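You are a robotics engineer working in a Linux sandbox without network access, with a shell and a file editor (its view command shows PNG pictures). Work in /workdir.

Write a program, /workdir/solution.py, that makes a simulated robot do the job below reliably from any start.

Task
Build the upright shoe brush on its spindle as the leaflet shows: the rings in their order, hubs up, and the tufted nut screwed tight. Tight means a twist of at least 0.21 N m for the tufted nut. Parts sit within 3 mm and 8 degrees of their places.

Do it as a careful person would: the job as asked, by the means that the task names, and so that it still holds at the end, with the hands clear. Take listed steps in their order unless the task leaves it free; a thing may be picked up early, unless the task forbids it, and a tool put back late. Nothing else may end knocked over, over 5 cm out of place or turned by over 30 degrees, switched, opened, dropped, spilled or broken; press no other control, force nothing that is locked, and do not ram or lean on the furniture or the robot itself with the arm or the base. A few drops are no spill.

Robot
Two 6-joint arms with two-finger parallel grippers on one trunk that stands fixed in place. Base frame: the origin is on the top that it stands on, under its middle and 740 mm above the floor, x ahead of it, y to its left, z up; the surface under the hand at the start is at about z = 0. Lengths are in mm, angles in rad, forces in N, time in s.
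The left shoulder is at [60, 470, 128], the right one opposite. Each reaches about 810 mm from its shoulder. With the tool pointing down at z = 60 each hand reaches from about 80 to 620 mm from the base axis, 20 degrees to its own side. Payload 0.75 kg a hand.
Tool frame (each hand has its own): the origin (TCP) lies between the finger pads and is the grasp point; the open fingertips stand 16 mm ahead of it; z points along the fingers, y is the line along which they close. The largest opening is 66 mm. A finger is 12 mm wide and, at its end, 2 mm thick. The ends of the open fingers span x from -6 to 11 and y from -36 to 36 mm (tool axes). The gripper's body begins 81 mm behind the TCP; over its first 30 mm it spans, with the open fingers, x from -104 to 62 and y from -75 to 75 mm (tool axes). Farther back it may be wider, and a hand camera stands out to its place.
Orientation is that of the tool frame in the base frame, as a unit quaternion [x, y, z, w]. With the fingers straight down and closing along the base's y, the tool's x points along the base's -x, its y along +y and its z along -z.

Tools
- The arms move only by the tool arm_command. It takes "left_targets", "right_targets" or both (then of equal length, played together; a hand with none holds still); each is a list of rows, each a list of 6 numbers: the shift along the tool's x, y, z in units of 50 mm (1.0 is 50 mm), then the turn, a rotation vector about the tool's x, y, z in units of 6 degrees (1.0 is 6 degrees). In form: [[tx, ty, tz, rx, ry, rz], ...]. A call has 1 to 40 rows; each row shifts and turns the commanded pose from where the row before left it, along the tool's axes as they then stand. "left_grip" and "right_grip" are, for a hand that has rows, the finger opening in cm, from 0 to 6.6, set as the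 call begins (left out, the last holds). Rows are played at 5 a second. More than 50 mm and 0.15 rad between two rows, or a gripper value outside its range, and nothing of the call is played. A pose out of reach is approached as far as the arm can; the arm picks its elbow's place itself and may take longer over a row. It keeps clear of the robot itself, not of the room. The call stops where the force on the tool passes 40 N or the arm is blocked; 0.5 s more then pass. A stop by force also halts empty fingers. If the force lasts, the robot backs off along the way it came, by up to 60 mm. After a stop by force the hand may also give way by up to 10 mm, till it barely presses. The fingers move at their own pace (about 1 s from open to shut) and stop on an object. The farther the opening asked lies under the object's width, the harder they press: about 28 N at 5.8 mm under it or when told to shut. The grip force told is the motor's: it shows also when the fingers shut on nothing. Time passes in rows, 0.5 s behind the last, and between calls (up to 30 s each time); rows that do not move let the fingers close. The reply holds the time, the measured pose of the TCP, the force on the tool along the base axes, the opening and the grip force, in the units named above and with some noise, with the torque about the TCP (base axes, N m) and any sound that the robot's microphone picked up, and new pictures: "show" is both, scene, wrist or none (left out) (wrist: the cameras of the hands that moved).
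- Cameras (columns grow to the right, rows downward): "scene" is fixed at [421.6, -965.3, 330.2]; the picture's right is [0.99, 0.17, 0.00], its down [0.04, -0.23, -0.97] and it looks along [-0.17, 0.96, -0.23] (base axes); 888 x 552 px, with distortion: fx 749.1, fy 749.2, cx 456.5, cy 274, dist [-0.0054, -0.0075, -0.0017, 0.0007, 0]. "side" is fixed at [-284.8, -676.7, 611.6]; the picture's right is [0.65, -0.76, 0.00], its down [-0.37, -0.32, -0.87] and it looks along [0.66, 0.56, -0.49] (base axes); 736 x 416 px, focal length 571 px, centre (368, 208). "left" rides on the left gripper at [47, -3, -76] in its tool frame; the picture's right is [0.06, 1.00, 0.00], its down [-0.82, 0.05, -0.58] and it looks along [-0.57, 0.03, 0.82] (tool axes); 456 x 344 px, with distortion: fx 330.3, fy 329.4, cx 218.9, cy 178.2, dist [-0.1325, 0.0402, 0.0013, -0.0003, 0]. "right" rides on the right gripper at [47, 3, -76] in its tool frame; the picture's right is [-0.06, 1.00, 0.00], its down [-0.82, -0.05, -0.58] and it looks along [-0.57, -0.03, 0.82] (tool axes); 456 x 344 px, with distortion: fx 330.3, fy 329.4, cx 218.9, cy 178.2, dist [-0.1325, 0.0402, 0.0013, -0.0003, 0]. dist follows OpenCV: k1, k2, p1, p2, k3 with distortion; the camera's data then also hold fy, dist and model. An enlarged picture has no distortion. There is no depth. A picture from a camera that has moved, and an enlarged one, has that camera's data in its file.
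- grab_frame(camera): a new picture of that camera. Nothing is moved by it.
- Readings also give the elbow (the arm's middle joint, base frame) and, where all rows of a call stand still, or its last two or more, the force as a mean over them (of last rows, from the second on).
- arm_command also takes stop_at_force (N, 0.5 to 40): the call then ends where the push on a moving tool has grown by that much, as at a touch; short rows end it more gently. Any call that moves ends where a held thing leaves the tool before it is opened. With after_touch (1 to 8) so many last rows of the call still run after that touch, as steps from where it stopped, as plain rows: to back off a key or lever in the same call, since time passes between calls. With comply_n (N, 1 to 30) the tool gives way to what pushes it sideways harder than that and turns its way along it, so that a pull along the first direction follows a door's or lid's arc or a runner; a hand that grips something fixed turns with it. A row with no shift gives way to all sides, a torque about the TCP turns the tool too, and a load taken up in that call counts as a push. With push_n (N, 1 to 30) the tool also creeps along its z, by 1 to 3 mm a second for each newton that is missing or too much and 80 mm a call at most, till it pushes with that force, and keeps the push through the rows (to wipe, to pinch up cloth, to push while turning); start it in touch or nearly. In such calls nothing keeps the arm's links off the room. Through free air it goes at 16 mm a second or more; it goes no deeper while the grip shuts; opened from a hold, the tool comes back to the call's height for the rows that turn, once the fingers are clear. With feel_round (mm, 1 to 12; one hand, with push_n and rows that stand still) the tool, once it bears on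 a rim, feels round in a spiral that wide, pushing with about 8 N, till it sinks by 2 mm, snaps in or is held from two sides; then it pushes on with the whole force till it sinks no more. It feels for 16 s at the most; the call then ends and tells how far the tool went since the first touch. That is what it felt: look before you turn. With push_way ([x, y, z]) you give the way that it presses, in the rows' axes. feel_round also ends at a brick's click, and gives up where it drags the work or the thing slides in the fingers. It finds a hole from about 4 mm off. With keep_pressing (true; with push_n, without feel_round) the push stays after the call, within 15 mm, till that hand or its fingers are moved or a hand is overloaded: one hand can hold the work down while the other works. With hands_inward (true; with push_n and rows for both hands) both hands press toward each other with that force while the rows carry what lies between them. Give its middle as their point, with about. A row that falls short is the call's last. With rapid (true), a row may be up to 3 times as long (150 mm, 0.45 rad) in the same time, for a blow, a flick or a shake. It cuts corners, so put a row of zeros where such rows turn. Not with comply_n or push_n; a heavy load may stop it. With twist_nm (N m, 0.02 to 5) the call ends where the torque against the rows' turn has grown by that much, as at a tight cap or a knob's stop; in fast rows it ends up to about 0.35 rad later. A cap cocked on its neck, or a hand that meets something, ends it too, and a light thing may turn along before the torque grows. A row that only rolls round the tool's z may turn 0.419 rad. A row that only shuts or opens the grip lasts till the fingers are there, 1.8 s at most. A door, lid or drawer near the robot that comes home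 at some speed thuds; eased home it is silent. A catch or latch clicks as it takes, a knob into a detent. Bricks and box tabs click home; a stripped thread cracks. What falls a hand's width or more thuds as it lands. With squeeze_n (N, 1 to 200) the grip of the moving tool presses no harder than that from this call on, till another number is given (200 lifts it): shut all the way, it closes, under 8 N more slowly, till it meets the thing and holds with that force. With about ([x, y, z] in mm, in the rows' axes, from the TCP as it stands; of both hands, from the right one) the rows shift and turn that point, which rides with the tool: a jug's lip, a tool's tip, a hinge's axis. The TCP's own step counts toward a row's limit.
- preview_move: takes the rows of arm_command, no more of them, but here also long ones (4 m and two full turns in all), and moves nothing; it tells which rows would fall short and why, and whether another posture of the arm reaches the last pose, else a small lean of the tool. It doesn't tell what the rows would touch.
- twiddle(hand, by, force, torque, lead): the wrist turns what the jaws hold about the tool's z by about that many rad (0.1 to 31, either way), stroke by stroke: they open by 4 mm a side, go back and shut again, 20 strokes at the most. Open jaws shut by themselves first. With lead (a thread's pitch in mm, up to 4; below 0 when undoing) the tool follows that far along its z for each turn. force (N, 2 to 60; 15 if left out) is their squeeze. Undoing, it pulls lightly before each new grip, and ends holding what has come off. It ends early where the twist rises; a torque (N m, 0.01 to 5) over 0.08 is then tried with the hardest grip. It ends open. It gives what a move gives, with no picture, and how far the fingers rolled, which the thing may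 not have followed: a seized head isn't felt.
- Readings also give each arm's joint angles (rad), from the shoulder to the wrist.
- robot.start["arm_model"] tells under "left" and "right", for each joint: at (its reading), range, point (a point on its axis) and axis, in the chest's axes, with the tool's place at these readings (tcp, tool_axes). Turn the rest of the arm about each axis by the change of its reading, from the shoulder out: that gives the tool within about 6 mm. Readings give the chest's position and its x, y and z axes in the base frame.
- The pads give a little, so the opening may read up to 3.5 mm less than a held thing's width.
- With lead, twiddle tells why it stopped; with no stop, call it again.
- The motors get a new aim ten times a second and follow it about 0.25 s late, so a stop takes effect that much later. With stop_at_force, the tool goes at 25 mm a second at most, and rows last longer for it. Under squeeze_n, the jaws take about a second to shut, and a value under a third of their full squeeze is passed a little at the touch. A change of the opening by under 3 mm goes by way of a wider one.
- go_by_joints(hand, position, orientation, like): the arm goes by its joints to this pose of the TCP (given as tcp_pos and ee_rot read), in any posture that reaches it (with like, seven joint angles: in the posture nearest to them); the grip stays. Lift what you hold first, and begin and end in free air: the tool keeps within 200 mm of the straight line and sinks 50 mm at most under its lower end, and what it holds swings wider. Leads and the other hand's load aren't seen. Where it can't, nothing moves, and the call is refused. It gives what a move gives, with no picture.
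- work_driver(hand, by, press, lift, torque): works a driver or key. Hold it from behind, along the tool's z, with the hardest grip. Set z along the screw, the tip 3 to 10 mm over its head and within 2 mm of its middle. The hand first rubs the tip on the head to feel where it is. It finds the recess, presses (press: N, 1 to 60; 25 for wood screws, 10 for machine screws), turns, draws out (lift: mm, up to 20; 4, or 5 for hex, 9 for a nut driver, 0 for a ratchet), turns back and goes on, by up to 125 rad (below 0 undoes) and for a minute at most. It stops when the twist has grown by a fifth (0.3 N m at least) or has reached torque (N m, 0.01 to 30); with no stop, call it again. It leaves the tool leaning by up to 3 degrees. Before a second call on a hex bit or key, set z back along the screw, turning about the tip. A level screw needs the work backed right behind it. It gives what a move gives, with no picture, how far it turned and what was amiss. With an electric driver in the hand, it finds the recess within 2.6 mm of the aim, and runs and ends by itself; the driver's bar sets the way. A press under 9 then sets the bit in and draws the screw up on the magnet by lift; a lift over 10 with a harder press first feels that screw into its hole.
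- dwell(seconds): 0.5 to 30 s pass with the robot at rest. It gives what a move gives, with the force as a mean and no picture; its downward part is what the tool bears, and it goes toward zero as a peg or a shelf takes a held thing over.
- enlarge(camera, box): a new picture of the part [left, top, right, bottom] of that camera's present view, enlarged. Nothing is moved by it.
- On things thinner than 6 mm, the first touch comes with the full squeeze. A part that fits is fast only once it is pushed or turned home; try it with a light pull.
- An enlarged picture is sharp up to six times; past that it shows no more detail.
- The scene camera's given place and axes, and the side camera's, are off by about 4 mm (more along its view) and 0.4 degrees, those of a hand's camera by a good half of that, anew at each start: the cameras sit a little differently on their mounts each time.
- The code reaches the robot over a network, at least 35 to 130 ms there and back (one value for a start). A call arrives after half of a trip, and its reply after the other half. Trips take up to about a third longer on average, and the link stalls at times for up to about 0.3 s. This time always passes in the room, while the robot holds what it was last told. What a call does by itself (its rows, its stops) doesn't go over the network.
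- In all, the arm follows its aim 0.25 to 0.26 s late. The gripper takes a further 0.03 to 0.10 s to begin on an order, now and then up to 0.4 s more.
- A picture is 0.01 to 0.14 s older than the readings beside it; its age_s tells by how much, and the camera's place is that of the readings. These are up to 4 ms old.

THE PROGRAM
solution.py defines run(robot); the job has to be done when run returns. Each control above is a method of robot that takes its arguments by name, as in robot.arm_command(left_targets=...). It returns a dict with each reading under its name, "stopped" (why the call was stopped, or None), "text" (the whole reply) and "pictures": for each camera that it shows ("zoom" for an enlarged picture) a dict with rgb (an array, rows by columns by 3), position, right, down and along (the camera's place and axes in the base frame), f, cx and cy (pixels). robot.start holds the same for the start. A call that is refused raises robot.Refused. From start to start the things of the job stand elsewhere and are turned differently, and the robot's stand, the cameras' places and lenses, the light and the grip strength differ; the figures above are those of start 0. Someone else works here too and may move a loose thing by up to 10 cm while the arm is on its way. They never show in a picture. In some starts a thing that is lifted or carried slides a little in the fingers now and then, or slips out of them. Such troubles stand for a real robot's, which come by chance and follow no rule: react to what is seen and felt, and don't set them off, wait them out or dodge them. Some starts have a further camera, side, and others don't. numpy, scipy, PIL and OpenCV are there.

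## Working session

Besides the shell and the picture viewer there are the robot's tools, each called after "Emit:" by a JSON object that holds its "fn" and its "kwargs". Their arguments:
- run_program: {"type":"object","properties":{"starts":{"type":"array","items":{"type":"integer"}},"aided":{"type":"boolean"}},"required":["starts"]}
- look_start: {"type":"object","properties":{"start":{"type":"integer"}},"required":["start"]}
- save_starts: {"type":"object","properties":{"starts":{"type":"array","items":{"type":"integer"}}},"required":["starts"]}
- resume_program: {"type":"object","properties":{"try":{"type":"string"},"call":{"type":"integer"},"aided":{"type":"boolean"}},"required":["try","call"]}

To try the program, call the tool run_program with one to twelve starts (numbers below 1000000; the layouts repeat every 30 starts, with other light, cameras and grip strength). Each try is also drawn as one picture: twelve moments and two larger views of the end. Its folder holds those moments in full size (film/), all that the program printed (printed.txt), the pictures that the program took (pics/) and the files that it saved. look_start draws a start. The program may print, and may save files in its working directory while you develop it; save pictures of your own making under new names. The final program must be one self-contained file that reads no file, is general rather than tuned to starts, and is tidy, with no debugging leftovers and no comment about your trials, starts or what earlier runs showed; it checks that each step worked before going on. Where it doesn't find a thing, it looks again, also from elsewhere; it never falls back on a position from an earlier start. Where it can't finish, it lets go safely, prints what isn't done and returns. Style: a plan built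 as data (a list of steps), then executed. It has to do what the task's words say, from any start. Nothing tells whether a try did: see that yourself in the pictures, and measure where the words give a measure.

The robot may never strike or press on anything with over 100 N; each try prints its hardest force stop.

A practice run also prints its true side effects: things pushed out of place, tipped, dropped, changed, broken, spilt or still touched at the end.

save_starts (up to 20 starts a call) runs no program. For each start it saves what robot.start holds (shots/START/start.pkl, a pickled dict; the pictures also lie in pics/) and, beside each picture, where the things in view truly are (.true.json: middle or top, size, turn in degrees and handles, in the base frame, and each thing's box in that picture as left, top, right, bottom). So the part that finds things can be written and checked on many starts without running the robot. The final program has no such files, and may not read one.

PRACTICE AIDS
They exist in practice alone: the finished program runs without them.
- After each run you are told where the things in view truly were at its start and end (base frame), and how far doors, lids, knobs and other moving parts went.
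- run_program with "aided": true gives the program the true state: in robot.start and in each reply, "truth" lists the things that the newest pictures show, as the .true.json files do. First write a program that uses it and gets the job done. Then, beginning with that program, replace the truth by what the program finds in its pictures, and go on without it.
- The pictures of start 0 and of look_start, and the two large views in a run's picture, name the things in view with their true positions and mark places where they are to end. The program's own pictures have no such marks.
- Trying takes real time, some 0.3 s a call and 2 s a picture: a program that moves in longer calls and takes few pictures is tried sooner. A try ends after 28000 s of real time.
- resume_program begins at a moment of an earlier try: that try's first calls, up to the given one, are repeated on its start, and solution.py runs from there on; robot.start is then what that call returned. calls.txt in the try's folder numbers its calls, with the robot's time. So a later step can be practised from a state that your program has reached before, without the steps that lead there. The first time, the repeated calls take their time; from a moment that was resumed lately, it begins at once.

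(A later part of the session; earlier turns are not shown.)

```bash
cd /workdir && cat src/30_see.py src/40_calib.py src/50_stock.py
```

```text
# ------------------------------------------------- spotting things from afar

FINGER_CORNERS = np.array([[14.6, 33, -2], [8.8, 33, 16.1], [-1.6, 33, 16.4], [-5.3, 33, -5]])   # when open
Sighting = namedtuple("Sighting", "kind arm q local z doubt height_doubt")   # a point of known height
CLOSE = 0.25                              # the doubt of a sighting in an enlarged picture, mm


def sight(view, kind, place, z, doubt, height_doubt=np.inf):
    return Sighting(kind, view.arm, view.q, view.local(place + UP * z), z, doubt, height_doubt)


def tints(rgb):
    """Log of green over red and of green over blue, and brightness, all against the table's."""
    logs = np.log(cv2.GaussianBlur(rgb, (0, 0), 1.0).astype(np.float32) + 6)
    tint = np.dstack([logs[..., 1] - logs[..., 0], logs[..., 1] - logs[..., 2], logs[..., 1]])
    green = (tint[..., 0] > 0.1) & (tint[..., 1] > 0) & (tint[..., 0] + tint[..., 1] > 0.28)
    return tint - (np.median(tint[green], axis=0) if green.mean() > 0.02 else np.float32([0.28, 0.2, 4.8]))


def is_table(tint):
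    return (tint[..., 0] > -0.15) & (tint[..., 1] > -0.22)


def unshaded(view, pixels):
    """Tells which pixels lie in the picture and beside the open fingers."""
    free = np.ones(view.rgb.shape[:2], np.float32)
    for side in (-1, 1):
        a, b, c, d = view.pixel(view.tool[0] + (FINGER_CORNERS * [1, side, 1]) @ view.tool[1].T)
        cv2.fillPoly(free, [np.int32([b + unit(a - b) * 500, b, c, c + unit(d - c) * 500])], 0)
    return view.shows(pixels) * view.sample(pixels, cv2.erode(free, np.ones((7, 7))))


def is_bare(view, place, radius):
    """Tells whether a picture shows nothing but table round a place."""
    pixels = view.pixel(place + np.vstack([circle(radius * share, 0, 16) for share in (0.3, 0.65, 1)]))
    return unshaded(view, pixels).min() > 0.99 and is_table(view.sample(pixels, tints(view.rgb))).mean() > 0.95


def plan_grid(middle, half, cell):
    ticks = np.arange(-round(half / cell), round(half / cell) + 1) * cell
    x, y = np.meshgrid(ticks, ticks)
    return middle + np.dstack([x, y, 0 * x])


def name_spot(radius, rim, core):
    """The kind of a round thing, from its size and the tints of its rim and middle."""
    if radius == SPINDLE.radius:
        return SPINDLE
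    if radius == STIFF.radius:
        return SOFT if rim[0] < -0.65 else FIBRE if rim[1] > 0.05 else STIFF if rim[2] < -0.5 else None
    if rim[1] > 0.1:
        return WASHER if radius == WASHER.radius or rim[1] > 0.35 else None
    if rim[0] < -0.45 or rim[2] < -0.55:
        return None
    return NUT if core[2] > rim[2] + 0.03 else COLLAR if radius == COLLAR.radius else None


def spot_things(view, cell=1.5):
    """Finds round things on the green table, in a plan drawn from one picture."""
    plan = plan_grid(view.on_level(view.centre, 13), view.position[2] * 0.85, cell)
    pixels = view.pixel(plan)
    tint, seen = view.sample(pixels, tints(view.rgb)), unshaded(view, pixels)
    blue = (tint[..., 1] < -0.24) & (tint[..., 0] > -0.13)
    other = ~is_table(tint) & ~blue
    offsets = np.hypot(*np.mgrid[-48:49, -48:49]) * cell

    def share(mask, inner, outer, least=0.75):
        band = np.float32((offsets >= inner) & (offsets < outer))
        hits, visible = (cv2.filter2D(image, -1, band / band.sum(), borderType=cv2.BORDER_CONSTANT)
                         for image in (seen * mask, seen))
        return hits / np.maximum(visible, least)

    radii = [SPINDLE.radius, STIFF.radius, COLLAR.radius, WASHER.radius]
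    scores = np.array([share(blue, 35, 57, 0.5) + share(~blue, 61, 70, 0.5) - 1]
                      + [share(other, r * 0.55, r) + share(~other, r + 2, r + 9) - 1 for r in radii[1:]])
    spots = []
    while scores.max() > 0.65:
        size, row, column = np.unravel_index(scores.argmax(), scores.shape)
        distance = norm(plan - plan[row, column], axis=-1)
        rim = tint[(distance > radii[size] * 0.6) & (distance < radii[size] - 2) & (seen > 0.5)]
        kind = name_spot(radii[size], np.median(rim, axis=0), np.median(tint[distance < 5], axis=0))
        if kind:
            spots.append(sharpen_spot(view, kind, pixels[row, column]))
        scores[:, distance < radii[size] + 12] = 0
    return [spot for spot in spots if spot]


def sharpen_spot(view, kind, pixel):
    """Turns a rough spot into a sighting, if the edges there are those of its kind."""
    guess = at_height(view.on_level(pixel, min(kind.shoulder, 14)), 0)
    step = 1 / view.scale(guess)
    outline = outline_of(kind, view.position - guess)
    if kind.radius == STIFF.radius:
        outline = np.vstack([outline, round_edge(26, 12)])
    if kind is NUT:
        tufts = round_edge(14.3, kind.shoulder)
        outline = np.vstack([outline, tufts[~faces(tufts, view.position - guess)]])
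    yaws = [0] if kind in (SPINDLE, NUT) else [-20, 0, 20]
    fit = fit_outline(view, outline, guess, np.eye(3), plan_grid(0, 7, step), yaws, FLAT)
    if fit.support < 0.3 or not view.shows(view.pixel(fit.place + UP * kind.shoulder), 14):
        return None
    z = kind.shoulder if kind in (SPINDLE, NUT) else kind.height
    return sight(view, kind, fit.place, z, step * (2 if kind in (SPINDLE, NUT) else 0.6))


def map_table(room, views, cell=4.0):
    """Finds the walls and the leaflet from where the table's green ends."""
    plan = plan_grid(np.array([250.0, 0, 0]), 700, cell)
    green = np.zeros(plan.shape[:2], bool)
    for view in views:
        view.update()
        pixels = view.pixel(plan)
        green |= (unshaded(view, pixels) > 0.99) & is_table(view.sample(pixels, tints(view.rgb)))
    room.walls = np.array([plan[0, green.sum(axis=0) > 20, 0].max(), plan[green.sum(axis=1) > 20, 0, 1].max()])
    tries = []
    for angle in range(-25, 16):
        back, left, _ = np.moveaxis(plan_grid(0, 380, cell) @ turn_z(np.radians(angle)), -1, 0)
        inside = (back > 0) & (back < 150) & (left < 0) & (left > -350)
        border = (back > -30) & (back < 150) & (left < 30) & (left > -350) & ~inside
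        score = cv2.filter2D(np.float32(green), -1, border / border.sum() - inside / inside.sum())
        score[(plan[..., 0] > room.walls[0] - 120) | (np.abs(plan[..., 1]) > 400)] = 0
        tries.append((score.max(), angle, plan.reshape(-1, 3)[score.argmax()]))
    score, angle, corner = max(tries)
    if score < 0.7:
        raise Setback("the leaflet was not found")
    room.leaflet = corner, angle


# ------------------------------------------------------- measuring by edges

BORE, SHAFT = 12.6, 12.0                  # across the flats
FLAT = (5, 5, 1e-3, 1e-5, 1e-5, 0.2)      # how far a fit may shift (mm) and turn (rad) an outline
LEVEL = (5, 5, 5, 1e-5, 1e-5, 0.2)
SHIFTED = (5, 5, 5, 1e-5, 1e-5, 1e-5)
LOOSE = (5, 5, 5, 0.1, 0.1, 0.2)
ANY_YAW = np.arange(-30, 30, 7.5)
Fit = namedtuple("Fit", "place axes support")


def round_edge(radius, z, count=48):
    """Outlines are rows of a point on an edge and the edge's direction there."""
    return np.hstack([circle(radius, z, count), circle(1, 0, count, 90)])


def flat_edges(across, z, sides=6, count=6):
    middles = round_edge(across / 2, z, sides)
    reach = 0.75 * across / 2 * np.tan(np.pi / sides)
    return np.vstack([middles + np.pad(middles[:, 3:] * s, ((0, 0), (0, 3)))
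                      for s in np.linspace(-reach, reach, count)])


def faces(outline, eye):
    """Tells where the wall that stands on an outline faces a point."""
    return np.sum(np.cross(outline[:, 3:], UP) * (eye - outline[:, :3]), axis=1) > 0


def outline_of(kind, eye):
    """The edges of a thing that show from a point, both in the thing's own frame."""
    if kind is SPINDLE:
        foot = round_edge(kind.radius, 0, 72)
        near = faces(foot, eye)
        return np.vstack([foot[near], round_edge(57.7, kind.shoulder, 72)[~near], round_edge(22.6, SEAT, 36)])
    if kind is not NUT:
        return np.vstack([round_edge(kind.face, kind.height), flat_edges(BORE, kind.height)])
    foot = flat_edges(29, 0, 12, 5)
    return np.vstack([foot[faces(foot, eye)], round_edge(kind.face, kind.height)])


def edge_pixels(view, outline, places, axes):
    """Where an outline falls in a picture, and the direction across its edges there."""
    points = outline[:, :3] @ axes.T
    middle = places.reshape(-1, 3).mean(axis=0) + points
    along = unit(view.pixel(middle + outline[:, 3:] @ axes.T * 0.1) - view.pixel(middle))
    return view.pixel(places[..., None, :] + points), along[:, ::-1] * [1, -1]


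def edge_support(view, outline, places, axes):
    """For each place and point, near 1 where the picture has an edge that runs the same way."""
    pixels, across = edge_pixels(view, outline, places, axes)
    doubled = np.column_stack([across[:, 0] ** 2 - across[:, 1] ** 2, 2 * across[:, 0] * across[:, 1]])
    return np.sum(view.sample(pixels, view.grain) * doubled, axis=-1) * view.shows(pixels)


def edge_offsets(view, pixels, across, reach):
    """How far across each point the nearest strong edge lies, in pixels."""
    ticks = np.arange(-reach - 1, reach + 1.1, 0.5)
    profile = view.sample(pixels[:, None] + across[:, None] * ticks[:, None])
    slope = norm(profile[:, 2:] - profile[:, :-2], axis=-1)
    before, middle, after, ticks = slope[:, :-2], slope[:, 1:-1], slope[:, 2:], ticks[2:-2]
    merit = np.sqrt(middle) * (middle > before) * (middle >= after) * np.exp(-(ticks / reach) ** 2)
    best = np.arange(len(pixels)), merit.argmax(axis=1)
    shift = 0.25 * (after - before)[best] / np.maximum((2 * middle - before - after)[best], 1e-6)
    return np.where(merit[best] > 0, ticks[best[1]] + shift, 99.0)


def fit_outline(view, outline, place, axes, shifts, yaws, slack):
    """Tries an outline at shifts and yaws from a guess, then draws the best try onto the edges."""
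    places = place + np.reshape(shifts, (-1, 3))
    turned = axes @ turn_z(np.radians(yaws))
    scores = np.array([edge_support(view, outline, places, each).mean(axis=1) for each in turned])
    yaw, shift = np.unravel_index(scores.argmax(), scores.shape)
    place, axes, moved = places[shift], turned[yaw], np.zeros(6)
    stiffness = 1 / np.square(slack)
    for reach in (5, 4, 3, 2, 2):
        pixels, across = edge_pixels(view, outline, place, axes)
        offsets = edge_offsets(view, pixels, across, reach)
        trust = np.clip(edge_support(view, outline, place, axes), 0.1 if reach > 3 else 0, 1)
        weights = trust * view.shows(pixels, 4) / (1 + (3 * offsets / reach) ** 2) ** 2
        nudged = [edge_pixels(view, outline, place + d[:3], turn(d[3:]) @ axes)[0] for d in np.eye(6) * 1e-3]
        slopes = np.sum((nudged - pixels) * across, axis=-1) * 1e3
        step = np.linalg.solve(slopes * weights @ slopes.T + np.diag(stiffness),
                               slopes @ (weights * offsets) - stiffness * moved)
        place, axes, moved = place + step[:3], turn(step[3:]) @ axes, moved + step
    return Fit(place, axes, np.mean(trust * (np.abs(offsets) < 1.2)))


# ------------------------------------------------------------- calibration

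USUAL_ERRORS = np.r_[np.radians([0.8, 0.6, 0.7, 2.8, 2, 2.8]), 4, 3, 3, 0.6, 0.6, 0.6, np.radians([0.3] * 3)]


def find_eye(arm, views):
    """Places an arm's camera on its hand by where the open fingertips show."""
    finger = np.vstack([np.hstack([np.linspace(a, b, 12)[2:-2], np.tile(unit(b - a), (8, 1))])
                        for a, b in zip(FINGER_CORNERS, FINGER_CORNERS[1:])])
    outline = np.vstack([finger, finger * [1, -1, 1, 1, -1, 1]])
    shifts = np.array([plan_grid(UP * z, 6, 0.6) for z in range(-12, 13, 2)])
    fits = [(view, fit_outline(view, outline, *view.tool, shifts @ view.axes.T, [0], SHIFTED)) for view in views]
    arm.eye = np.median([(view.position - fit.place) @ fit.axes for view, fit in fits], axis=0)
    for view in views:
        view.update()


def locate(sightings, arms):
    """For each sighting: where its ray meets its level, and how far off that level it seemed."""
    found = np.zeros((len(sightings), 3))
    for arm in arms:
        own = [i for i, sighting in enumerate(sightings) if sighting.arm is arm]
        if own:
            q, local, z = (np.array([getattr(sightings[i], name) for i in own]) for name in ("q", "local", "z"))
            (position, axes), (shift, spin) = arm.pose(q), arm.camera_in_tool()
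            eye, ray = position + axes @ shift, np.einsum("nij,nj->ni", axes @ spin, local)
            found[own] = eye + ray * ((z - eye[:, 2]) / ray[:, 2])[:, None]
            found[own, 2] = eye[:, 2] + ray[:, 2] - z
    return found


def calibrate(arms, groups, tolerances):
    """Adjusts both arms' errors until the sightings within each group agree with one another."""
    sightings = [sighting for group in groups for sighting in group]
    owner = np.repeat(np.arange(len(groups)), [len(group) for group in groups])
    first, second = np.nonzero(np.triu(owner[:, None] == owner, 1))
    doubt, height_doubt = np.array([(s.doubt, s.height_doubt) for s in sightings]).T
    pair_doubt = doubt[first] * doubt[second] * np.sqrt(np.bincount(owner, doubt ** -2)[owner[first]])

    def misfit(errors):
        for arm, own in zip(arms, errors.reshape(2, -1)):
            arm.errors = own
        found = locate(sightings, arms)
        return np.r_[(found[first] - found[second])[:, :2].T.ravel(), found[:, 2]]

    errors, usual = np.concatenate([arm.errors for arm in arms]), np.tile(USUAL_ERRORS, 2)
    for tolerance in tolerances:
        now = misfit(errors)
        apart = norm(now[:2 * len(first)].reshape(2, -1), axis=0)
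        pairs = 1 / pair_doubt / (1 + (apart / (tolerance + 3 * np.hypot(doubt[first], doubt[second]))) ** 2)
        heights = 1 / height_doubt / (1 + (now[2 * len(first):] / (tolerance + 3 * height_doubt)) ** 2)
        weights = np.r_[pairs, pairs, heights] / (1 + tolerance / 4)
        slopes = np.array([misfit(errors + d) - now for d in np.diag(usual) * 1e-3]) * 1e3 * weights
        errors = errors - usual * np.linalg.solve(slopes @ slopes.T + np.eye(len(usual)),
                                                  slopes @ (now * weights) + errors / usual)
    misfit(errors)


# ----------------------------------------------------------- finding things

ANY_HEADING = range(0, 360, 15)
SURVEY = {"left": [(320, 300, 20), (200, 300, 20), (280, 220, 140), (240, 100, 180), (280, 340, 180), (240, 380, 180)],
          "right": [(320, -300, -20), (200, -260, 0), (320, -180, -60), (360, -380, -100), (200, -380, -160),
                    (40, -180, -140)]}    # x, y and yaw of the hand
TABLE_PATCHES = [np.array([x, y, 0.0]) for x in (-40, 140, 320, 500) for y in (-400, -200, 0, 200, 400)]


def refresh(room):
    """Brings the calibration, and with it the place of each thing, up to date."""
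    calibrate(room.arms, [group for group in room.records if group], [1, 0])
    for thing in room.things:
        if thing.sightings:
            close = [sighting for sighting in thing.sightings if sighting.doubt <= CLOSE]
            thing.place = at_height(np.median(locate(close[-1:] or thing.sightings, room.arms), axis=0), 0)


def set_down(room, thing, place):
    """Notes that a thing stands at a place where it has not been seen yet."""
    thing.place, thing.sightings = at_height(place, 0), []
    room.records.append(thing.sightings)
    if thing not in room.things:
        room.things.append(thing)


def take_stock(room, view, sightings):
    """Enters what a picture shows, and strikes out what it shows to be gone."""
    room.things = [thing for thing in room.things if thing is room.spindle or not is_bare(view, thing.place, 14)]
    for sighting, place in zip(sightings, locate(sightings, room.arms) * [1, 1, 0]):
        large = sighting.kind is SPINDLE
        if room.stack and gap_to_rod(np.linspace(place, view.position, 40), room.spindle.place + UP * SEAT,
                                     room.spindle.place + UP * room.seat(), 30).min() < 0:
            continue
        known = [thing for thing in room.things
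                 if (thing.kind is SPINDLE) == large and norm(thing.place - place) < (25 if large else 14)]
        thing = known[0] if known else room.spindle if large and room.spindle else Thing(sighting.kind, place)
        if not known:
            set_down(room, thing, place)
        thing.sightings.append(sighting)
        votes = [each.kind for each in thing.sightings]
        thing.kind = max(votes, key=lambda kind: votes.count(kind) * (2.5 if kind is WASHER else 1))


def look_over(room, place, leans=(26, 45)):
    """Takes stock round a place. Returns the picture, or None if no hand can see there."""
    for arm in room.by_nearness(place):
        stance = room.choose(arm, lambda option: gaze_pose(place, 270, *option), product(ANY_HEADING, leans), least=25)
        if stance:
            room.go(arm, gaze_pose(place, 270, *stance), OPEN)
            view = wide_view(arm)
            take_stock(room, view, spot_things(view))
            return view
    return None


def of_kind(room, kind):
    """The things of a kind on the table, the best attested first."""
    return sorted((thing for thing in room.things if thing.kind is kind), key=lambda thing: -len(thing.sightings))


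def search(room, kind, count=1):
    """Looks over the table, from where a thing was last missed, until so many of a kind are known."""
    patches = sorted(TABLE_PATCHES + [room.missed_at], key=lambda patch: norm(patch - room.missed_at))
    for lean, patch in product((26, 45), patches):
        if len(of_kind(room, kind)) < count:
            look_over(room, patch, [lean])
    if len(of_kind(room, kind)) < count:
        raise Setback("no %s was found on the table" % kind.name)
    return of_kind(room, kind)


def survey(room):
    """Looks over the whole table with both hands, which also calibrates the arms."""
    for arm in room.arms:
        if arm.pose()[0][2] < 340:
            arm.play([arm.q + np.array([0, -0.3, 0, 0, 0.15, 0]) * share for share in (0.33, 0.66, 1)])
    rounds = {arm: [arm.need(np.array([x, y, 320.0]), tool_axes(yaw, 15)) for x, y, yaw in SURVEY[arm.side]]
              for arm in room.arms}
    for arm in room.arms:
        room.travel(arm, rounds[arm][0], OPEN)
    views = []
    for arm in room.arms:
        for q in rounds[arm]:
            room.travel(arm, q)
            views.append(wide_view(arm))
        find_eye(arm, [view for view in views if view.arm is arm])
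    spots = [spot_things(view) for view in views]
    sightings = sum(spots, [])
    if len(sightings) < 8:
        raise Setback("too little of the brush is to be seen")
    kinds = dict.fromkeys(sighting.kind for sighting in sightings)
    calibrate(room.arms, [[each for each in sightings if each.kind is kind] for kind in kinds],
              [60, 50, 40, 30, 20, 12, 8, 4, 2, 1, 0])
    map_table(room, views)
    for view, found in zip(views, spots):
        take_stock(room, view, found)
    refresh(room)
    room.spindle, *mistaken = search(room, SPINDLE)
    room.things = [thing for thing in room.things if thing not in mistaken]
    for kind in dict.fromkeys(PARTS):
        search(room, kind, PARTS.count(kind))
```

```bash
cd /workdir && cat src/60_handle.py src/70_spindle.py
```

```text
# ------------------------------------------------- picking up, putting down

HOVER = 45.0                              # over a grasp, from where a part is looked at
OVERHEAD = 28                             # the lean that puts the camera over the fingertips


def grasp_pose(thing, yaw, lean):
    return pinch_pose(thing.place + UP * thing.kind.pinch + toward(yaw) * thing.kind.past, yaw, lean)


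def carry_pose(thing, foot, yaw):
    """The pose in which a held thing is upright, with its foot at a point and its flats toward yaw."""
    axes = turn_z(np.radians(yaw)) @ thing.hold[1].T
    return foot - axes @ thing.hold[0], axes


def ajar(kind):
    return kind.width + 19


def choose_grasp(room, arm, thing, *leans):
    """A yaw and the first of the leans at which the fingers meet two flats of a thing, or None."""
    yaws = ANY_HEADING if thing.yaw is None else thing.yaw + 90 + np.arange(0, 360, 30 if thing.kind is NUT else 60)
    for lean in leans:
        yaw = room.choose(arm, lambda yaw: grasp_pose(thing, yaw, lean), yaws, (0, 20, HOVER), ajar(thing.kind), [thing])
        if yaw is not None:
            return yaw, lean
    return None


def inspect_part(room, arm, thing, grasp):
    """Measures a part's place and yaw from over a grasp."""
    kind = thing.kind
    room.go(arm, raised(grasp_pose(thing, *grasp), HOVER), ajar(kind))
    view = close_view(arm, thing.place + UP * kind.shoulder, 33)
    fit = fit_outline(view, outline_of(kind, view.position - thing.place), thing.place, np.eye(3),
                      plan_grid(0, 10, 2 / view.scale(thing.place)), ANY_YAW / (2 if kind is NUT else 1), LEVEL)
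    if fit.support < 0.4 or thing not in room.things:
        room.things = [other for other in room.things if other is not thing]
        room.missed_at = thing.place
        raise Setback("the %s is not where it was seen" % kind.name)
    thing.yaw = heading(fit.axes[:, 0])
    thing.sightings.append(sight(view, kind, fit.place, kind.height, CLOSE, 1.0))
    refresh(room)


def pick(room, arm, thing, grasp):
    kind = thing.kind
    inspect_part(room, arm, thing, grasp)
    askew = wrap(thing.yaw + 90 - grasp[0], 30 if kind is NUT else 60)
    if abs(askew) > 6:
        raise Setback("the %s is not turned as it was seen" % kind.name)
    pose = grasp_pose(thing, grasp[0] + askew, grasp[1])
    arm.settle(*raised(pose, 12), within=0.8, tries=3)
    arm.step(*pose)
    arm.grip(0)
    if abs(arm.opening - kind.width) > 3:
        raise Setback("the fingers shut to %.1f mm on the %s" % (arm.opening, kind.name))
    position, axes = arm.pose()
    thing.hold = (thing.place - position) @ axes * [1, 0, 1], pose[1].T @ turn_z(np.radians(thing.yaw))
    room.things.remove(thing)
    arm.load = thing
    arm.glide(*raised(pose, HOVER))
    look_at_load(room, arm)


def feel_load(room, arm):
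    kind = arm.load.kind
    if arm.opening < kind.width - 4:
        room.missed_at, arm.load = at_height(arm.point(PINCH), 0), None
        raise Setback("the %s slipped out of the fingers" % kind.name)


def look_at_load(room, arm):
    """Measures how a part sits between the fingers. Returns the picture."""
    feel_load(room, arm)
    thing, kind = arm.load, arm.load.kind
    view = close_view(arm, arm.point(thing.hold[0]), 34 if kind is NUT else 30)
    position, tool = view.tool
    foot, axes = position + tool @ thing.hold[0], tool @ thing.hold[1]
    shifts = [plan_grid(UP * z, 6, 2 / view.scale(foot)) for z in (-6, -3, 0, 3)]
    fit = fit_outline(view, outline_of(kind, (view.position - foot) @ axes), foot, axes, shifts, (-7, 0, 7), LEVEL)
    if fit.support < 0.3:
        raise Setback("the %s is not to be made out between the fingers" % kind.name)
    thing.hold = (fit.place - position) @ tool, tool.T @ fit.axes
    return view


def free_spots(room, kind, near, takers, keep_off=()):
    """Some roomy spots, the best first, at which each taker (an arm and a lean) can get at a part."""
    spots = plan_grid(np.array([360.0, 0, 0]), 400, 20).reshape(-1, 3)
    gaps = [room.fixtures(spots + UP * 10) - 30, spots[:, 0]]
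    gaps += [norm(spots - place, axis=1) - 100 for place in keep_off]
    gaps += [norm(spots - thing.place, axis=1) - thing.kind.radius - 20 * (thing is room.spindle)
             for thing in room.things]
    gaps = np.min(gaps, axis=0)
    stretch = sum(np.maximum(np.abs(norm((spots - arm.shoulder)[:, :2], axis=1) - 400 - lean) - 110 - lean, 0)
                  for arm, lean in takers)
    order = np.argsort(stretch + 0.1 * norm(spots - near, axis=1) - 2 * np.minimum(gaps, 80))

    def suits(spot):
        return all(choose_grasp(room, arm, Thing(kind, spot + unit(spot - arm.shoulder) * 10, yaw), lean)
                   for (arm, lean), yaw in product(takers, (0, 20, 40)))

    return list(islice(filter(suits, spots[order[gaps[order] > 42]][:150]), 6))


def put_down(room, arm, spots):
    """Stands the held part on the first of these spots that proves free."""
    thing = arm.load
    for spot in spots:
        yaw = room.choose(arm, partial(carry_pose, thing, spot), ANY_HEADING, (0, HOVER), ajar(thing.kind))
        if yaw is None:
            continue
        room.go(arm, raised(carry_pose(thing, spot, yaw), HOVER))
        look_at_load(room, arm)
        pose = carry_pose(thing, spot, yaw)
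        if arm.glide(*raised(pose, 4))[2] < 5:
            arm.glide(*raised(pose, -1.5), pace=3)
            feel_load(room, arm)
            set_down(room, thing, arm.point(thing.hold[0]))
            thing.yaw, arm.load = yaw, None
            arm.grip(ajar(thing.kind))
        arm.glide(*raised(pose, HOVER))
        if not arm.load:
            return
    raise Setback("there is no room to put the %s down" % thing.kind.name)


def move_part(room, thing, receiver, keep_off=()):
    """Moves a part to a free spot at which an arm can take it."""
    kind, leans = thing.kind, (OVERHEAD, 40, 14, 0)
    for arm in room.by_nearness(thing.place):
        grasp = choose_grasp(room, arm, thing, *leans)
        if grasp and thing.yaw is None:
            inspect_part(room, arm, thing, grasp)
            grasp = choose_grasp(room, arm, thing, *leans)
        if grasp:
            spots = partial(free_spots, room, kind, thing.place, [(arm, grasp[1]), (receiver, kind.lean)], keep_off)
            for spot in spots()[:1]:
                look_over(room, spot)
                pick(room, arm, thing, grasp)
                return put_down(room, arm, spots())
    raise Setback("no hand can pass the %s on" % kind.name)


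def fetch(room, kind, arms):
    """Takes a part into one of these hands, by way of the other hand if need be. Returns the arm."""
    thing = search(room, kind)[0]
    for _ in range(3):
        for arm in (arm for arm in room.by_nearness(thing.place) if arm in arms):
            grasp = choose_grasp(room, arm, thing, kind.lean)
            if grasp and thing.yaw is None:
                inspect_part(room, arm, thing, grasp)
                grasp = choose_grasp(room, arm, thing, kind.lean)
            if grasp:
                pick(room, arm, thing, grasp)
                return arm
        move_part(room, thing, arms[0])
    raise Setback("the %s cannot be brought to the spindle" % kind.name)


# -------------------------------------------------------------- the spindle

TIP, HEXAGON_TOP = SPINDLE.height, 179.5
TIP_EDGE = round_edge(SPINDLE.face, TIP, 36)
LOWEST_PINCH = 115.0                      # below it the spindle's tip would meet an overhead camera
UPRIGHT_REACH = 512.0                     # from a shoulder, for fingers straight down over the tip


def view_from_aside(room, arm):
    """Measures where the spindle stands, and returns the picture."""
    spindle = room.spindle
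    middle = spindle.place + UP * 120
    fresh = [yaw for yaw in ANY_HEADING if norm(gaze_pose(middle, 165, yaw, 48)[0] - arm.pose()[0]) > 40]
    yaw = room.choose(arm, lambda yaw: gaze_pose(middle, 165, yaw, 48), fresh, least=15)
    if yaw is None:
        raise Setback("the %s hand cannot look at the spindle" % arm.side)
    room.go(arm, gaze_pose(middle, 165, yaw, 48), OPEN)
    view = close_view(arm, spindle.place + UP * 75, 80)
    outline = outline_of(SPINDLE, view.position - spindle.place)
    base = fit_outline(view, outline, spindle.place, np.eye(3), plan_grid(0, 16, 1), [0], FLAT)
    tip = fit_outline(view, TIP_EDGE, base.place, np.eye(3), plan_grid(0, 6, 0.3), [0], FLAT)
    if base.support < 0.2 or tip.support < 0.45:
        look_over(room, spindle.place)
        raise Setback("the spindle is not where it was seen")
    set_down(room, spindle, tip.place)
    spindle.sightings += [sight(view, SPINDLE, base.place, SPINDLE.shoulder, 0.6 if base.support > 0.7 else 3),
                          sight(view, SPINDLE, tip.place, TIP, CLOSE)]
    return view


def view_from_above(room, arm):
    """Measures the spindle's tip, and the yaw of its hexagon."""
    spindle = room.spindle
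    point = spindle.place + UP * (TIP + 32)
    yaw = room.choose(arm, lambda yaw: pinch_pose(point, yaw, OVERHEAD), ANY_HEADING)
    if yaw is None:
        raise Setback("the %s hand cannot get over the spindle" % arm.side)
    room.go(arm, pinch_pose(point, yaw, OVERHEAD))
    view = close_view(arm, spindle.place + UP * TIP, 17)
    outline = np.vstack([TIP_EDGE, flat_edges(SHAFT, HEXAGON_TOP)])
    fit = fit_outline(view, outline, spindle.place, np.eye(3), plan_grid(0, 7, 0.2), np.arange(-30, 30, 6), FLAT)
    if fit.support < 0.4:
        raise Setback("the spindle's tip is not to be made out")
    spindle.yaw = heading(fit.axes[:, 0])
    spindle.sightings.append(sight(view, SPINDLE, fit.place, TIP, CLOSE))
    refresh(room)


def plan_slide(room, arm):
    """The goal to which the spindle is best slid toward an arm, and the parts in its way."""
    start, parts = room.spindle.place, [thing for thing in room.things if thing is not room.spindle]
    plans = []
    for angle in np.arange(-8, 8.1, 0.5):
        goal = at_height(arm.shoulder + toward(heading(start - arm.shoulder) + angle) * (UPRIGHT_REACH - 10), 0)
        blocking = [part for part in parts if gap_to_rod(part.place, start + unit(goal - start) * 10, goal,
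                                                         SPINDLE.radius + part.kind.radius) < 10]
        cramped = max(150 - room.fixtures(goal + UP * 100), 0)
        plans.append((80 * len(blocking) + norm(goal - start) + cramped, angle, goal, blocking))
    return min(plans)[2:]


def slide_spindle(room, arm, goal):
    """Takes the bare shaft low down and slides the spindle over the table."""
    spindle = room.spindle
    way = unit(goal - spindle.place)
    yaws = sorted(spindle.yaw + 90 + np.arange(0, 360, 60), key=lambda yaw: abs(toward(yaw) @ way))
    options = (room.choose(arm, lambda yaw: grasp_pose(spindle, yaw, 48), yaws[:count], (0, 80, 170), 44, [spindle], 12)
               for count in (2, 4, 6))
    yaw = next((yaw for yaw in options if yaw is not None), None)
    if yaw is None:
        raise Setback("the spindle's shaft cannot be taken")
    position, axes = pose = grasp_pose(spindle, yaw, 48)
    room.go(arm, raised(pose, 170), 44)
    arm.glide(*raised(pose, 10), pace=15)
    arm.settle(*pose, within=1.0)
    arm.grip(0)
    if abs(arm.opening - SPINDLE.width) < 2.5:
        end = position + goal - spindle.place
        lag = -arm.glide(end, axes, pace=3) @ way
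        arm.glide(end + way * np.clip(lag, 0, 15), axes, pace=3)
        position = at_height(arm.pose()[0], position[2])
        arm.glide(position, axes, pace=3)
    arm.grip(44)
    set_down(room, spindle, spindle.place + position - pose[0])
    arm.glide(position + UP * 170, axes, pace=15)


def within_upright_reach(room):
    arm = room.by_nearness(room.spindle.place)[0]
    return norm((room.spindle.place - arm.shoulder - arm.errors[6:9])[:2]) < UPRIGHT_REACH


def ready_spindle(room):
    """Measures the spindle, and slides it nearer if no hand could turn the nut on it."""
    for _ in range(5):
        arm = room.by_nearness(room.spindle.place)[0]
        view_from_aside(room, arm)
        view_from_above(room, arm)
        if within_upright_reach(room):
            room.unsure = False
            return
        goal, blocking = plan_slide(room, arm)
        for part in blocking:
            move_part(room, part, arm, np.linspace(room.spindle.place, goal, 4))
        if not blocking:
            slide_spindle(room, arm, goal)
    raise Setback("the spindle is out of reach for the nut")


def lowest_foot(room, kind):
    """How far down the shaft the hand can take a part."""
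    return max(room.seat() + 0.5, 0 if kind.lean > 40 else LOWEST_PINCH - kind.pinch)


def threading_yaw(room, arm, kind, pose_for):
    """The best yaw for a part that matches the shaft's, or None if the arm has none."""
    depth = TIP + 30 - lowest_foot(room, kind)
    return room.choose(arm, partial(pose_for, room.spindle.place + UP * (TIP + 30)),
                       room.spindle.yaw + np.arange(0, 360, 60), (0, -depth / 2, -depth), ajar(kind), [room.spindle])


def find_tip(room, view):
    """Where the spindle stands, by its tip in a picture that also shows the held part."""
    fit = fit_outline(view, TIP_EDGE, room.spindle.place, np.eye(3), plan_grid(0, 5, 0.15), [0], FLAT)
    if fit.support < 0.45:
        raise Setback("the spindle's tip does not show under the %s" % view.arm.load.kind.name)
    return fit.place


def let_down(room, arm):
    """Takes the held part over the tip, sights the tip through its bore and lets it down the shaft."""
    thing, kind, place = arm.load, arm.load.kind, room.spindle.place
    yaw = threading_yaw(room, arm, kind, partial(carry_pose, thing))
    if yaw is None:
        raise Setback("the %s cannot be turned to match the shaft" % kind.name)

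    def pose(z, twist=0):
        return carry_pose(thing, place + UP * z, yaw + twist)

    def held_up(z, twist=0):
        short = arm.step(*pose(z, twist))[2]
        stuck = short > 5 and short - arm.step(*pose(z - 6, twist))[2] < -4
        feel_load(room, arm)
        return stuck

    room.go(arm, pose(TIP + 30))
    feel_load(room, arm)
    slant = arm.point(arm.eye) - arm.point(thing.hold[0]) - UP * kind.height / 2
    place = place + at_height(slant, 0) * (20 + kind.height / 2) / slant[2]
    arm.settle(*pose(TIP + 20), within=1.2, tries=2)
    place = find_tip(room, look_at_load(room, arm))
    arm.settle(*pose(TIP + 8))
    if held_up(TIP - 10):
        raise Setback("the %s caught on the spindle's tip" % kind.name)
    entered, low = max(HEXAGON_TOP - 9, room.seat() - 2), lowest_foot(room, kind)
    if all(held_up(entered, twist) for twist in (0, 4, -4, 8, -8)):
        raise Setback("the %s does not go onto the hexagon" % kind.name)
    for z in np.linspace(entered, low, int(np.ceil((entered - low) / 18)) + 1)[1:]:
        if held_up(z):
            raise Setback("the %s sticks on the shaft" % kind.name)
    arm.load = None
    arm.grip(ajar(kind))
    arm.glide(*pose(TIP + 32 - kind.pinch), pace=15)


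def is_seated(room, kind):
    """Looks whether a part of this kind lies on top of the stack."""
    view = view_from_aside(room, room.by_nearness(room.spindle.place)[0])
    seat, top = room.spindle.place + UP * room.seat(), UP * kind.height
    leeway = 1.5 + 0.035 * (TIP - room.seat() - kind.height)
    shifts = [plan_grid(UP * z, leeway / 4, 0.3) for z in np.arange(-8, 8.1, 0.5)]
    fit = fit_outline(view, round_edge(kind.face, kind.height), seat, np.eye(3), shifts, [0], FLAT)
    heights = np.arange(-12, 12, 0.1)
    height = heights[norm(view.pixel(seat + top + UP * heights[:, None]) - view.pixel(fit.place + top), axis=1).argmin()]
    trace("seat", kind.name, fit.support, height)
    if fit.support < 0.38 or abs(height) > leeway:
        return False
    room.spindle.sightings.insert(0, sight(view, SPINDLE, fit.place - UP * room.seat(), room.seat() + kind.height, 0.4))
    return True


def put_on(room, kind):
    """Gets a part onto the stack, and sees that it is there."""
    if not (room.unsure and is_seated(room, kind)):
        if room.unsure:
            ready_spindle(room)
        arms = [arm for arm in room.by_nearness(room.spindle.place) if threading_yaw(
            room, arm, kind, lambda foot, yaw: pinch_pose(foot + UP * (kind.pinch + 12), yaw + 90, kind.lean)) is not None]
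        if not arms:
            raise Setback("no hand reaches over the spindle")
        let_down(room, fetch(room, kind, arms))
    if not is_seated(room, kind):
        raise Setback("the %s does not show in its place" % kind.name)
    if kind is not WASHER:
        view_from_above(room, room.by_nearness(room.spindle.place)[0])
    room.stack.append(kind)
    room.unsure = not within_upright_reach(room)
```

```bash
cd /workdir && cat src/80_nut.py src/90_plan.py dev/trace.py dev/x_nut.py dev/build.sh dev/ed.py dev/lint.py dev/off.py
```

```text
# ------------------------------------------------------------------ the nut

PITCH, NUT_ON_TIP = 1.25, 196.5           # the thread's lead, and the nut's foot before the first turn
STROKE = 330.0                            # degrees: eleven of the nut's twelve flats
TIGHT, AIMED_TWIST = 0.21, 0.29           # N m


def stroke_pose(arm, foot):
    """The pose in which the fingers lie round an upright nut, with the wrist wound back."""
    nut = Thing(NUT, foot)
    yaw = heading(foot - arm.shoulder) + 180
    q = arm.need(*grasp_pose(nut, yaw, 0))
    return grasp_pose(nut, yaw + STROKE / 2 + arm.sign * np.degrees(q[5]), 0)


def drawn_back(pose, back, up):
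    return pose[0] - pose[1][:, 0] * back + UP * up, pose[1]


def look_at_nut(room, arm):
    """Measures the nut on the spindle from between the open fingers; None if it does not show."""
    guess = at_height(room.spindle.place, max(NUT_ON_TIP - room.turned / 360 * PITCH, room.seat()))
    view = close_view(arm, guess + UP * 12, 30)
    shifts = [plan_grid(UP * z, 7, 2 / view.scale(guess)) for z in (-2, 1, 4)]
    fit = fit_outline(view, outline_of(NUT, view.position - guess), guess, np.eye(3), shifts, (-10, 0, 10), LEVEL)
    if fit.support < 0.35:
        return None
    set_down(room, room.spindle, view.on_level(view.pixel(fit.place), (fit.place[2] + guess[2]) / 2))
    return fit


def take_nut(room, arm):
    """Opens, winds the wrist back and takes the nut anew, by two flats and on the wrist's axis."""
    height = max(NUT_ON_TIP - room.turned / 360 * PITCH - 0.5, room.seat())
    arm.grip(ajar(NUT))
    arm.roll(-STROKE / 2 - arm.sign * np.degrees(arm.q[5]))
    fit = look_at_nut(room, arm)
    if not fit:
        raise Setback("the tufted nut does not show on the spindle")
    foot = at_height(room.spindle.place, height)
    yaw = heading(stroke_pose(arm, foot)[1][:, 0])
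    yaw += wrap(heading(fit.axes[:, 0]) - yaw + 11, 30) - 11
    arm.settle(*grasp_pose(Thing(NUT, foot), yaw, 0), within=0.5)
    arm.grip(0)
    if abs(arm.opening - NUT.width) > 2.5:
        raise Setback("the fingers shut to %.1f mm on the tufted nut" % arm.opening)


def turn_nut(room, arm, degrees, **options):
    before = arm.q[5]
    arm.roll(degrees, **options)
    room.turned += arm.sign * np.degrees(arm.q[5] - before)


def stroke_left(arm):
    return STROKE / 2 - arm.sign * np.degrees(arm.q[5])


def start_nut(room):
    """Fetches the nut, sets it on the tip and gives it its first turn."""
    if room.unsure:
        ready_spindle(room)
    arm = fetch(room, NUT, room.by_nearness(room.spindle.place)[:1])
    nut, room.turned = arm.load, 0.0
    pose = stroke_pose(arm, room.spindle.place + UP * NUT_ON_TIP)
    room.go(arm, drawn_back(pose, 70, 35))
    arm.glide(*drawn_back(pose, 24, 14))
    foot = find_tip(room, look_at_load(room, arm)) + UP * NUT_ON_TIP
    pose = foot - pose[1] @ nut.hold[0], pose[1]
    arm.settle(*raised(pose, 9), within=0.5, tries=5)
    if arm.step(*raised(pose, -2.5))[2] > 6:
        raise Setback("the tufted nut caught on the spindle's tip")
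    turn_nut(room, arm, stroke_left(arm), twist_nm=0.2)
    arm.load = None


def tighten_nut(room):
    """Runs the nut down stroke by stroke, then tightens it by small steps, feeling the twist."""
    arm = room.by_nearness(room.spindle.place)[0]
    idle = [arm.twist]                    # the wrist's own friction
    while room.turned < 4.5 * STROKE and not arm.stopped:
        take_nut(room, arm)
        turn_nut(room, arm, stroke_left(arm), twist_nm=0.2)
        idle.append(arm.twist)
    twist, most, firm = 0.0, 0.0, 0
    while twist < AIMED_TWIST and firm < 10 and room.turned < 9 * STROKE:
        if stroke_left(arm) < 3 or arm.stopped:
            take_nut(room, arm)
        turn_nut(room, arm, min(3 if twist > 0.07 else 10, stroke_left(arm)))
        readings = [arm.twist]
        while len(readings) < 4 and np.mean(readings) > np.median(idle) + 0.06:
            arm.grip(None)
            readings.append(arm.twist)
        twist = np.mean(readings) - np.median(idle)
        trace("twist", room.turned, twist, np.array(readings), arm.opening)
        most, firm = max(most, twist), firm + (twist > 0.15)
        if twist < 0.07:
            idle.append(readings[0])
    arm.grip(OPEN)
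    arm.roll(-STROKE / 2 - arm.sign * np.degrees(arm.q[5]))
    fit = look_at_nut(room, arm)
    arm.glide(*drawn_back(arm.pose(), 70, 35))
    if most < TIGHT or not fit or abs(fit.place[2] - room.seat()) > 3:
        raise Setback("the tufted nut took a twist of %.2f N m" % most)
    print("the tufted nut took a twist of %.2f N m" % most)


# ----------------------------------------------------------------- the plan

PARTS = [COLLAR, STIFF, FIBRE, STIFF, SOFT, FIBRE, SOFT, WASHER, NUT]   # the leaflet's order
Step = namedtuple("Step", "name work tries")
PLAN = [Step("find the parts", survey, 2),
        Step("make the spindle ready", ready_spindle, 4),
        *(Step("put on the " + kind.name, partial(put_on, kind=kind), 6) for kind in PARTS[:-1]),
        Step("start the tufted nut", start_nut, 6),
        Step("screw the tufted nut tight", tighten_nut, 1)]


def let_go(room):
    """Frees both hands: each rises clear, and puts down what it holds."""
    for arm in room.arms:
        if arm.load and arm.opening < arm.load.kind.width - 4:
            room.missed_at, arm.load = at_height(arm.point(PINCH), 0), None
        if not arm.load and arm.opening < 40:
            arm.grip(50)
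        point = arm.point(PINCH)
        at_spindle = room.spindle and norm((point - room.spindle.place)[:2]) < 45
        rise = (TIP + (45 if arm.load else 32) if at_spindle else 65) - point[2]
        if rise > 5:
            arm.glide(*raised(arm.pose(), rise))
        if arm.load:
            feel_load(room, arm)
            put_down(room, arm, free_spots(room, arm.load.kind, point, [(arm, arm.load.kind.lean)]))


def carry_out(room, step):
    """Tries a step until it has worked. Each step checks its own result and raises Setback if need be."""
    for attempt in range(step.tries):
        try:
            if attempt:
                let_go(room)
            step.work(room)
            return True
        except (Setback, room.robot.Refused) as setback:
            print("%s: %s" % (step.name, setback))
            room.unsure = True
    return False


def run(robot):
    room = Room(robot)
    for number, step in enumerate(PLAN):
        if not carry_out(room, step):
            print("not done: " + "; ".join(step.name for step in PLAN[number:]))
            break
    try:
        let_go(room)
        for arm in room.arms:
            room.park(arm)
    except (Setback, robot.Refused) as setback:
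        print("clearing the hands: %s" % setback)


# ======== development tracing (not part of the final program)
import pickle, os, time, sys, traceback
np.set_printoptions(precision=1, suppress=True, linewidth=220)
_T = dict(t=0, calls=0, truth=None, f=None, depth=0, pic=0, room=None)
def _fmt(x):
    if isinstance(x, (float, np.floating)): return '%.2f' % x
    if isinstance(x, Thing): return '<%s %s>' % (x.kind.name, x.place[:2])
    if isinstance(x, Kind): return x.name
    if isinstance(x, Arm): return x.side
    if isinstance(x, np.ndarray): return '' if x.size > 8 else np.array2string(x, precision=2 if np.abs(x).max() < 1 else 1)
    if isinstance(x, (tuple, list)): return '(' + ' '.join(map(_fmt, x)) + ')'
    if isinstance(x, (Room, View)): return ''
    return str(x)
def trace(*a):
    print('%6.1f #%d %s%s' % (_T['t'], _T['calls'], '  ' * _T['depth'], ' '.join(map(_fmt, a))), file=_T['f'], flush=True)
class _Spy:
    def __init__(s, r): s.r, s.start, s.Refused = r, r.start, r.Refused
    def __getattr__(s, name):
        def call(**k):
            try: r = getattr(s.r, name)(**k)
            except s.Refused as e:
                trace('!REFUSED', name, str(e)[:150]); raise
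            _T['calls'] += 1
            if 'time_s' in r:
                _T['t'] = r['time_s']; _T['r'] = r
                ex = [l for l in r['text'].split('\n') if l and not l.startswith(('left_', 'right_', 'chest', 'time_s', 'left joints', 'right joints'))]
                if ex: trace('!TXT', ' | '.join(ex)[:300])
                if r.get('truth') and len(r['truth']) == 11:
                    new = [(tuple(int(x) for x in t['centre']), int(t['yaw']), int(t['tilt'])) for t in r['truth']]
                    old = _T['truth']; _T['truth'] = new
                    if old: _T['moved'] = ' '.join('%d:%s' % (i, str(n).replace(' ', '')) for i, (n, o) in enumerate(zip(new, old)) if n != o)
                    if old and _T['moved']: trace('    truth', _T['moved'])
            return r
        return call
def _wrap(name):
    fn = globals()[name]
    def w(*a, **k):
        trace('>' + name, *a, *k.values()); _T['depth'] += 1
        try: return fn(*a, **k)
        except Setback as e:
            if not hasattr(e, 'told'): e.told = 1; trace('!SETBACK', e)
            raise
        finally: _T['depth'] -= 1
    globals()[name] = w
for _n in TRACED if 'TRACED' in globals() else 'look_over inspect_part pick put_down move_part view_from_aside view_from_above slide_spindle take_nut let_go'.split(): _wrap(_n)
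_fit = fit_outline
def fit_outline(view, outline, place, axes, shifts, yaws, slack):
    fit = _fit(view, outline, place, axes, shifts, yaws, slack)
    fr = sys._getframe(1)
    while fr.f_code.co_name.startswith('<'): fr = fr.f_back
    who = fr.f_code.co_name
    if who not in ('sharpen_spot', 'find_eye'):
        if not hasattr(view, 'img'):
            _T['pic'] += 1; view.img, view.name = view.rgb[:, :, ::-1].copy(), 'f%03d_%s_%d.jpg' % (_T['pic'], who, _T['calls'])
        for p in edge_pixels(view, outline, fit.place, fit.axes)[0]:
            if np.abs(p).max() < 2000: cv2.circle(view.img, (int(p[0] * 16), int(p[1] * 16)), 12, (0, 255, 255), -1, cv2.LINE_AA, 4)
        cv2.imwrite(view.name, view.img)
        trace('fit', who, view.name[:4], 'sup', fit.support, 'd', fit.place - place, 'turn', np.degrees(turn_vector(fit.axes @ axes.T)), 'at', fit.place)
        _FITS.append(dict(who=who, call=_T['calls'], side=view.arm.side, errors=view.arm.errors.copy(), eye=view.arm.eye, outline=outline, place=place, axes=axes, fit=tuple(fit), truth=_T['truth'], kind=view.arm.load and view.arm.load.kind.name))
    return fit
_FITS = []
def _wraparm(name):
    fn = getattr(Arm, name)
    def w(self, *a, **k):
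        r = fn(self, *a, **k)
        if name in ('step', 'glide'): trace(name, self.point(PINCH), 'miss', r, 'F', np.array(_T['r'][self.side + '_wrist_force']), 'w', self.opening)
        else: trace(name, *a, 'w', self.opening, 'N', _T['r'][self.side + '_grip_force'], 'tw', self.twist, self.point(PINCH))
        return r
    setattr(Arm, name, w)
for _n in ('step', 'glide', 'grip', 'roll'): _wraparm(_n)
_carry = carry_out
def carry_out(room, step):
    trace('=====', step.name, len(room.things)); _T['room'] = room
    _snapshot(room, step)
    return _carry(room, step)
def _snapshot(room, step):
    class P(pickle.Pickler):
        def persistent_id(s, o):
            if isinstance(o, _Spy): return ('robot',)
            if isinstance(o, Kind): return ('kind', o.name)
            if isinstance(o, type) and o in (Room, Arm, Thing, Sighting): return ('cls', o.__name__)
    with open('state_%d.pkl' % _T['calls'], 'wb') as f: P(f).dump((room, [s is step for s in PLAN].index(True)))
_run = run
def run(robot):
    _T['f'] = open('trace.txt', 'w'); t0 = time.time()
    pickle.dump({k: v for k, v in robot.start.items() if k != 'pictures'}, open('start.pkl', 'wb'))
    try: _run(_Spy(robot))
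    except Exception: trace('!CRASH', traceback.format_exc()); print('CRASH', traceback.format_exc()[-300:])
    pickle.dump(_FITS, open('fits.pkl', 'wb'))
    trace('END real', time.time() - t0, 'cpu', time.process_time(), str(_T['truth']))

def _fake(room): room.stack = PARTS[:-1]
PLAN[2:-2] = [Step("fake", _fake, 1)]
#!/bin/sh
# dev/build.sh [extra files]: concatenates src/*.py (+ extras) into solution.py
cd /workdir && cat src/*.py "$@" > solution.py && python -c "import ast;ast.parse(open('solution.py').read())" && wc -l solution.py
def sub(p,*pairs):
    p='/workdir/'+p;s=open(p).read()
    for a,b in zip(pairs[::2],pairs[1::2]):
        assert a in s,(p,a)
        s=s.replace(a,b)
    open(p,'w').write(s)
def between(p,a,b,new):
    p='/workdir/'+p;s=open(p).read();i=s.index(a);j=s.index(b,i) if b else len(s);open(p,'w').write(s[:i]+new+s[j:])
# crude check of solution.py: undefined names, wrong argument counts, unused names, long lines
import ast,builtins,sys,re
src=open(sys.argv[1] if len(sys.argv)>1 else '/workdir/solution.py').read().split('# ======== development')[0];t=ast.parse(src)
defs={n.name:n for n in t.body if isinstance(n,ast.FunctionDef)};meths={}
for c in t.body:
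    if isinstance(c,ast.ClassDef):
        for m in c.body:
            if isinstance(m,ast.FunctionDef):meths.setdefault(m.name,[]).append(m)
def stored(n):return {x.id for x in ast.walk(n) if isinstance(x,ast.Name) and not isinstance(x.ctx,ast.Load)}|{x.arg for x in ast.walk(n) if isinstance(x,ast.arg)}|{x.name for x in ast.walk(n) if isinstance(x,(ast.FunctionDef,ast.ExceptHandler))}
G=set(dir(builtins))|{'trace'}
for n in t.body:
    if isinstance(n,(ast.FunctionDef,ast.ClassDef)):G.add(n.name)
    elif isinstance(n,(ast.Import,ast.ImportFrom)):G|={a.asname or a.name for a in n.names}
    else:G|=stored(n)
for f in list(defs.values())+sum(meths.values(),[]):
    L=stored(f);used={x.id for x in ast.walk(f) if isinstance(x,ast.Name) and isinstance(x.ctx,ast.Load)}
    for x in used-L-G:print('undefined',x,'in',f.name)
    for x in L-used-{f.name,'_','self',None}:print('unused local',x,'in',f.name)
def fits(f,c,skip):
    a=f.args;n=len(a.args)-skip;g=len(c.args)
    return (g<=n or a.vararg) and g+len(c.keywords)>=n-len(a.defaults) and (a.kwarg or all(k.arg in[x.arg for x in a.args] for k in c.keywords))
for c in ast.walk(t):
    if isinstance(c,ast.Call) and not any(isinstance(a,ast.Starred) for a in c.args):
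        if isinstance(c.func,ast.Name) and c.func.id in defs and not fits(defs[c.func.id],c,0):print('args',c.func.id,c.lineno)
        if isinstance(c.func,ast.Attribute) and c.func.attr in meths and not ast.unparse(c.func).startswith('np.') and not any(fits(m,c,1) for m in meths[c.func.attr]):print('args',c.func.attr,c.lineno)
attrs={x.attr for x in ast.walk(t) if isinstance(x,ast.Attribute) and not isinstance(x.ctx,ast.Load)}|set(meths)
for x in ast.walk(t):
    if isinstance(x,ast.Attribute) and isinstance(x.value,ast.Name) and x.value.id in('room','arm','self','view','thing','spindle','nut') and x.attr not in attrs:print('attr',x.attr,x.lineno)
for g in (G-set(dir(builtins))-{'run','trace'})|set(meths)-{'__init__'}:
    if len(re.findall(r'\b%s\b'%g,src))<2:print('unused',g)
# offline helpers: loads src as one module namespace
import glob,pickle,json,os,sys
_src=''.join(open(f).read() for f in sorted(glob.glob('/workdir/src/*.py')))
open('/workdir/dev/_all.py','w').write(_src)
sys.path.insert(0,'/workdir/dev')
from _all import *
import _all as S
from mont import mont
np.set_printoptions(precision=2,suppress=True,linewidth=200)
class Fake:
    class Refused(Exception):pass
    def __init__(s,n=0): s.start=pickle.load(open(f'/workdir/shots/{n if n<40 else n%30}/start.pkl','rb'))
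def truth(n): return json.load(open(f'/workdir/shots/{n%30}/pics/000_scene.true.json'))['things']
def pic(f):
    p=json.load(open(f[:-4]+'.json'));p={k:(np.array(v) if isinstance(v,list) else v) for k,v in p.items()}
    p['rgb']=cv2.imread(f)[:,:,::-1].copy();return p
def load(run):
    "room + views of a run folder"
    rb=Fake(0);rb.start=pickle.load(open(f'{run}/start.pkl','rb'))
    rb.start['pictures']={s:pic(f'{run}/pics/000_{s}.png') for s in('left','right')}
    room=Room(rb);room.robot=rb
    return room
def wides(run,room):
    out=[]
    for f in sorted(glob.glob(f'{run}/pics/*_left.png')+glob.glob(f'{run}/pics/*_right.png'),key=lambda f:int(os.path.basename(f).split('_')[0])):
        if '000_' in f:continue
        v=View(room.arms['right' in os.path.basename(f)],pic(f));v.file=f;out.append(v)
    return out
K=[SPINDLE,COLLAR,STIFF,FIBRE,STIFF,SOFT,FIBRE,SOFT,WASHER,NUT]
from scipy.optimize import least_squares
def truecal(room,S_,C):
    "calibrate with known xy for each sighting"
    for arm in room.arms:
        own=[i for i,s in enumerate(S_) if s.arm is arm];ss=[S_[i] for i in own];w=1/np.hypot([s.doubt for s in ss],.3);h=1/np.array([s.height_doubt for s in ss])
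        def f(e):
            arm.errors=e*USUAL_ERRORS;L=locate(ss,[arm]);return np.r_[((L[:,:2]-C[own])*w[:,None]).ravel(),L[:,2]*h,e*.7]
        f(least_squares(f,arm.errors/USUAL_ERRORS,loss='soft_l1').x)
def draw(view,outline,place,axes,img=None,k=1,col=(0,255,255)):
    if img is None: img=cv2.resize(view.rgb[:,:,::-1],None,fx=k,fy=k,interpolation=cv2.INTER_CUBIC)
    for p in (edge_pixels(view,outline,place,axes)[0]+.5)*k-.5: cv2.circle(img,(int(round(p[0]*16)),int(round(p[1]*16))),12,col,-1,cv2.LINE_AA,4)
    return img
def zooms(run,room):
    LOG,PICS=pickle.load(open(run+'/log.pkl','rb'));out=[]
    for f,(side,name,place,z) in zip(sorted(glob.glob(run+'/pics/*zoom.png'),key=lambda f:int(os.path.basename(f).split('_')[0])),PICS):
        v=View(room.arms[side=='right'],pic(f));v.file,v.name,v.guess,v.z=f,name,place,z;out.append(v)
    return out
def cal(run):
    room=load(run)
    if not os.path.exists(run+'/err.pkl'):
        S_=[s for v in wides(run,room)[:12] for s in spot_things(v)]
        calibrate(room.arms,[[s for s in S_ if s.kind is k] for k in set(K)],[60,50,40,30,20,12,8,4,2,1,0]);pickle.dump([a.errors for a in room.arms],open(run+'/err.pkl','wb'))
    for a,e in zip(room.arms,pickle.load(open(run+'/err.pkl','rb'))):a.errors,a.eye=e
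    return room
```

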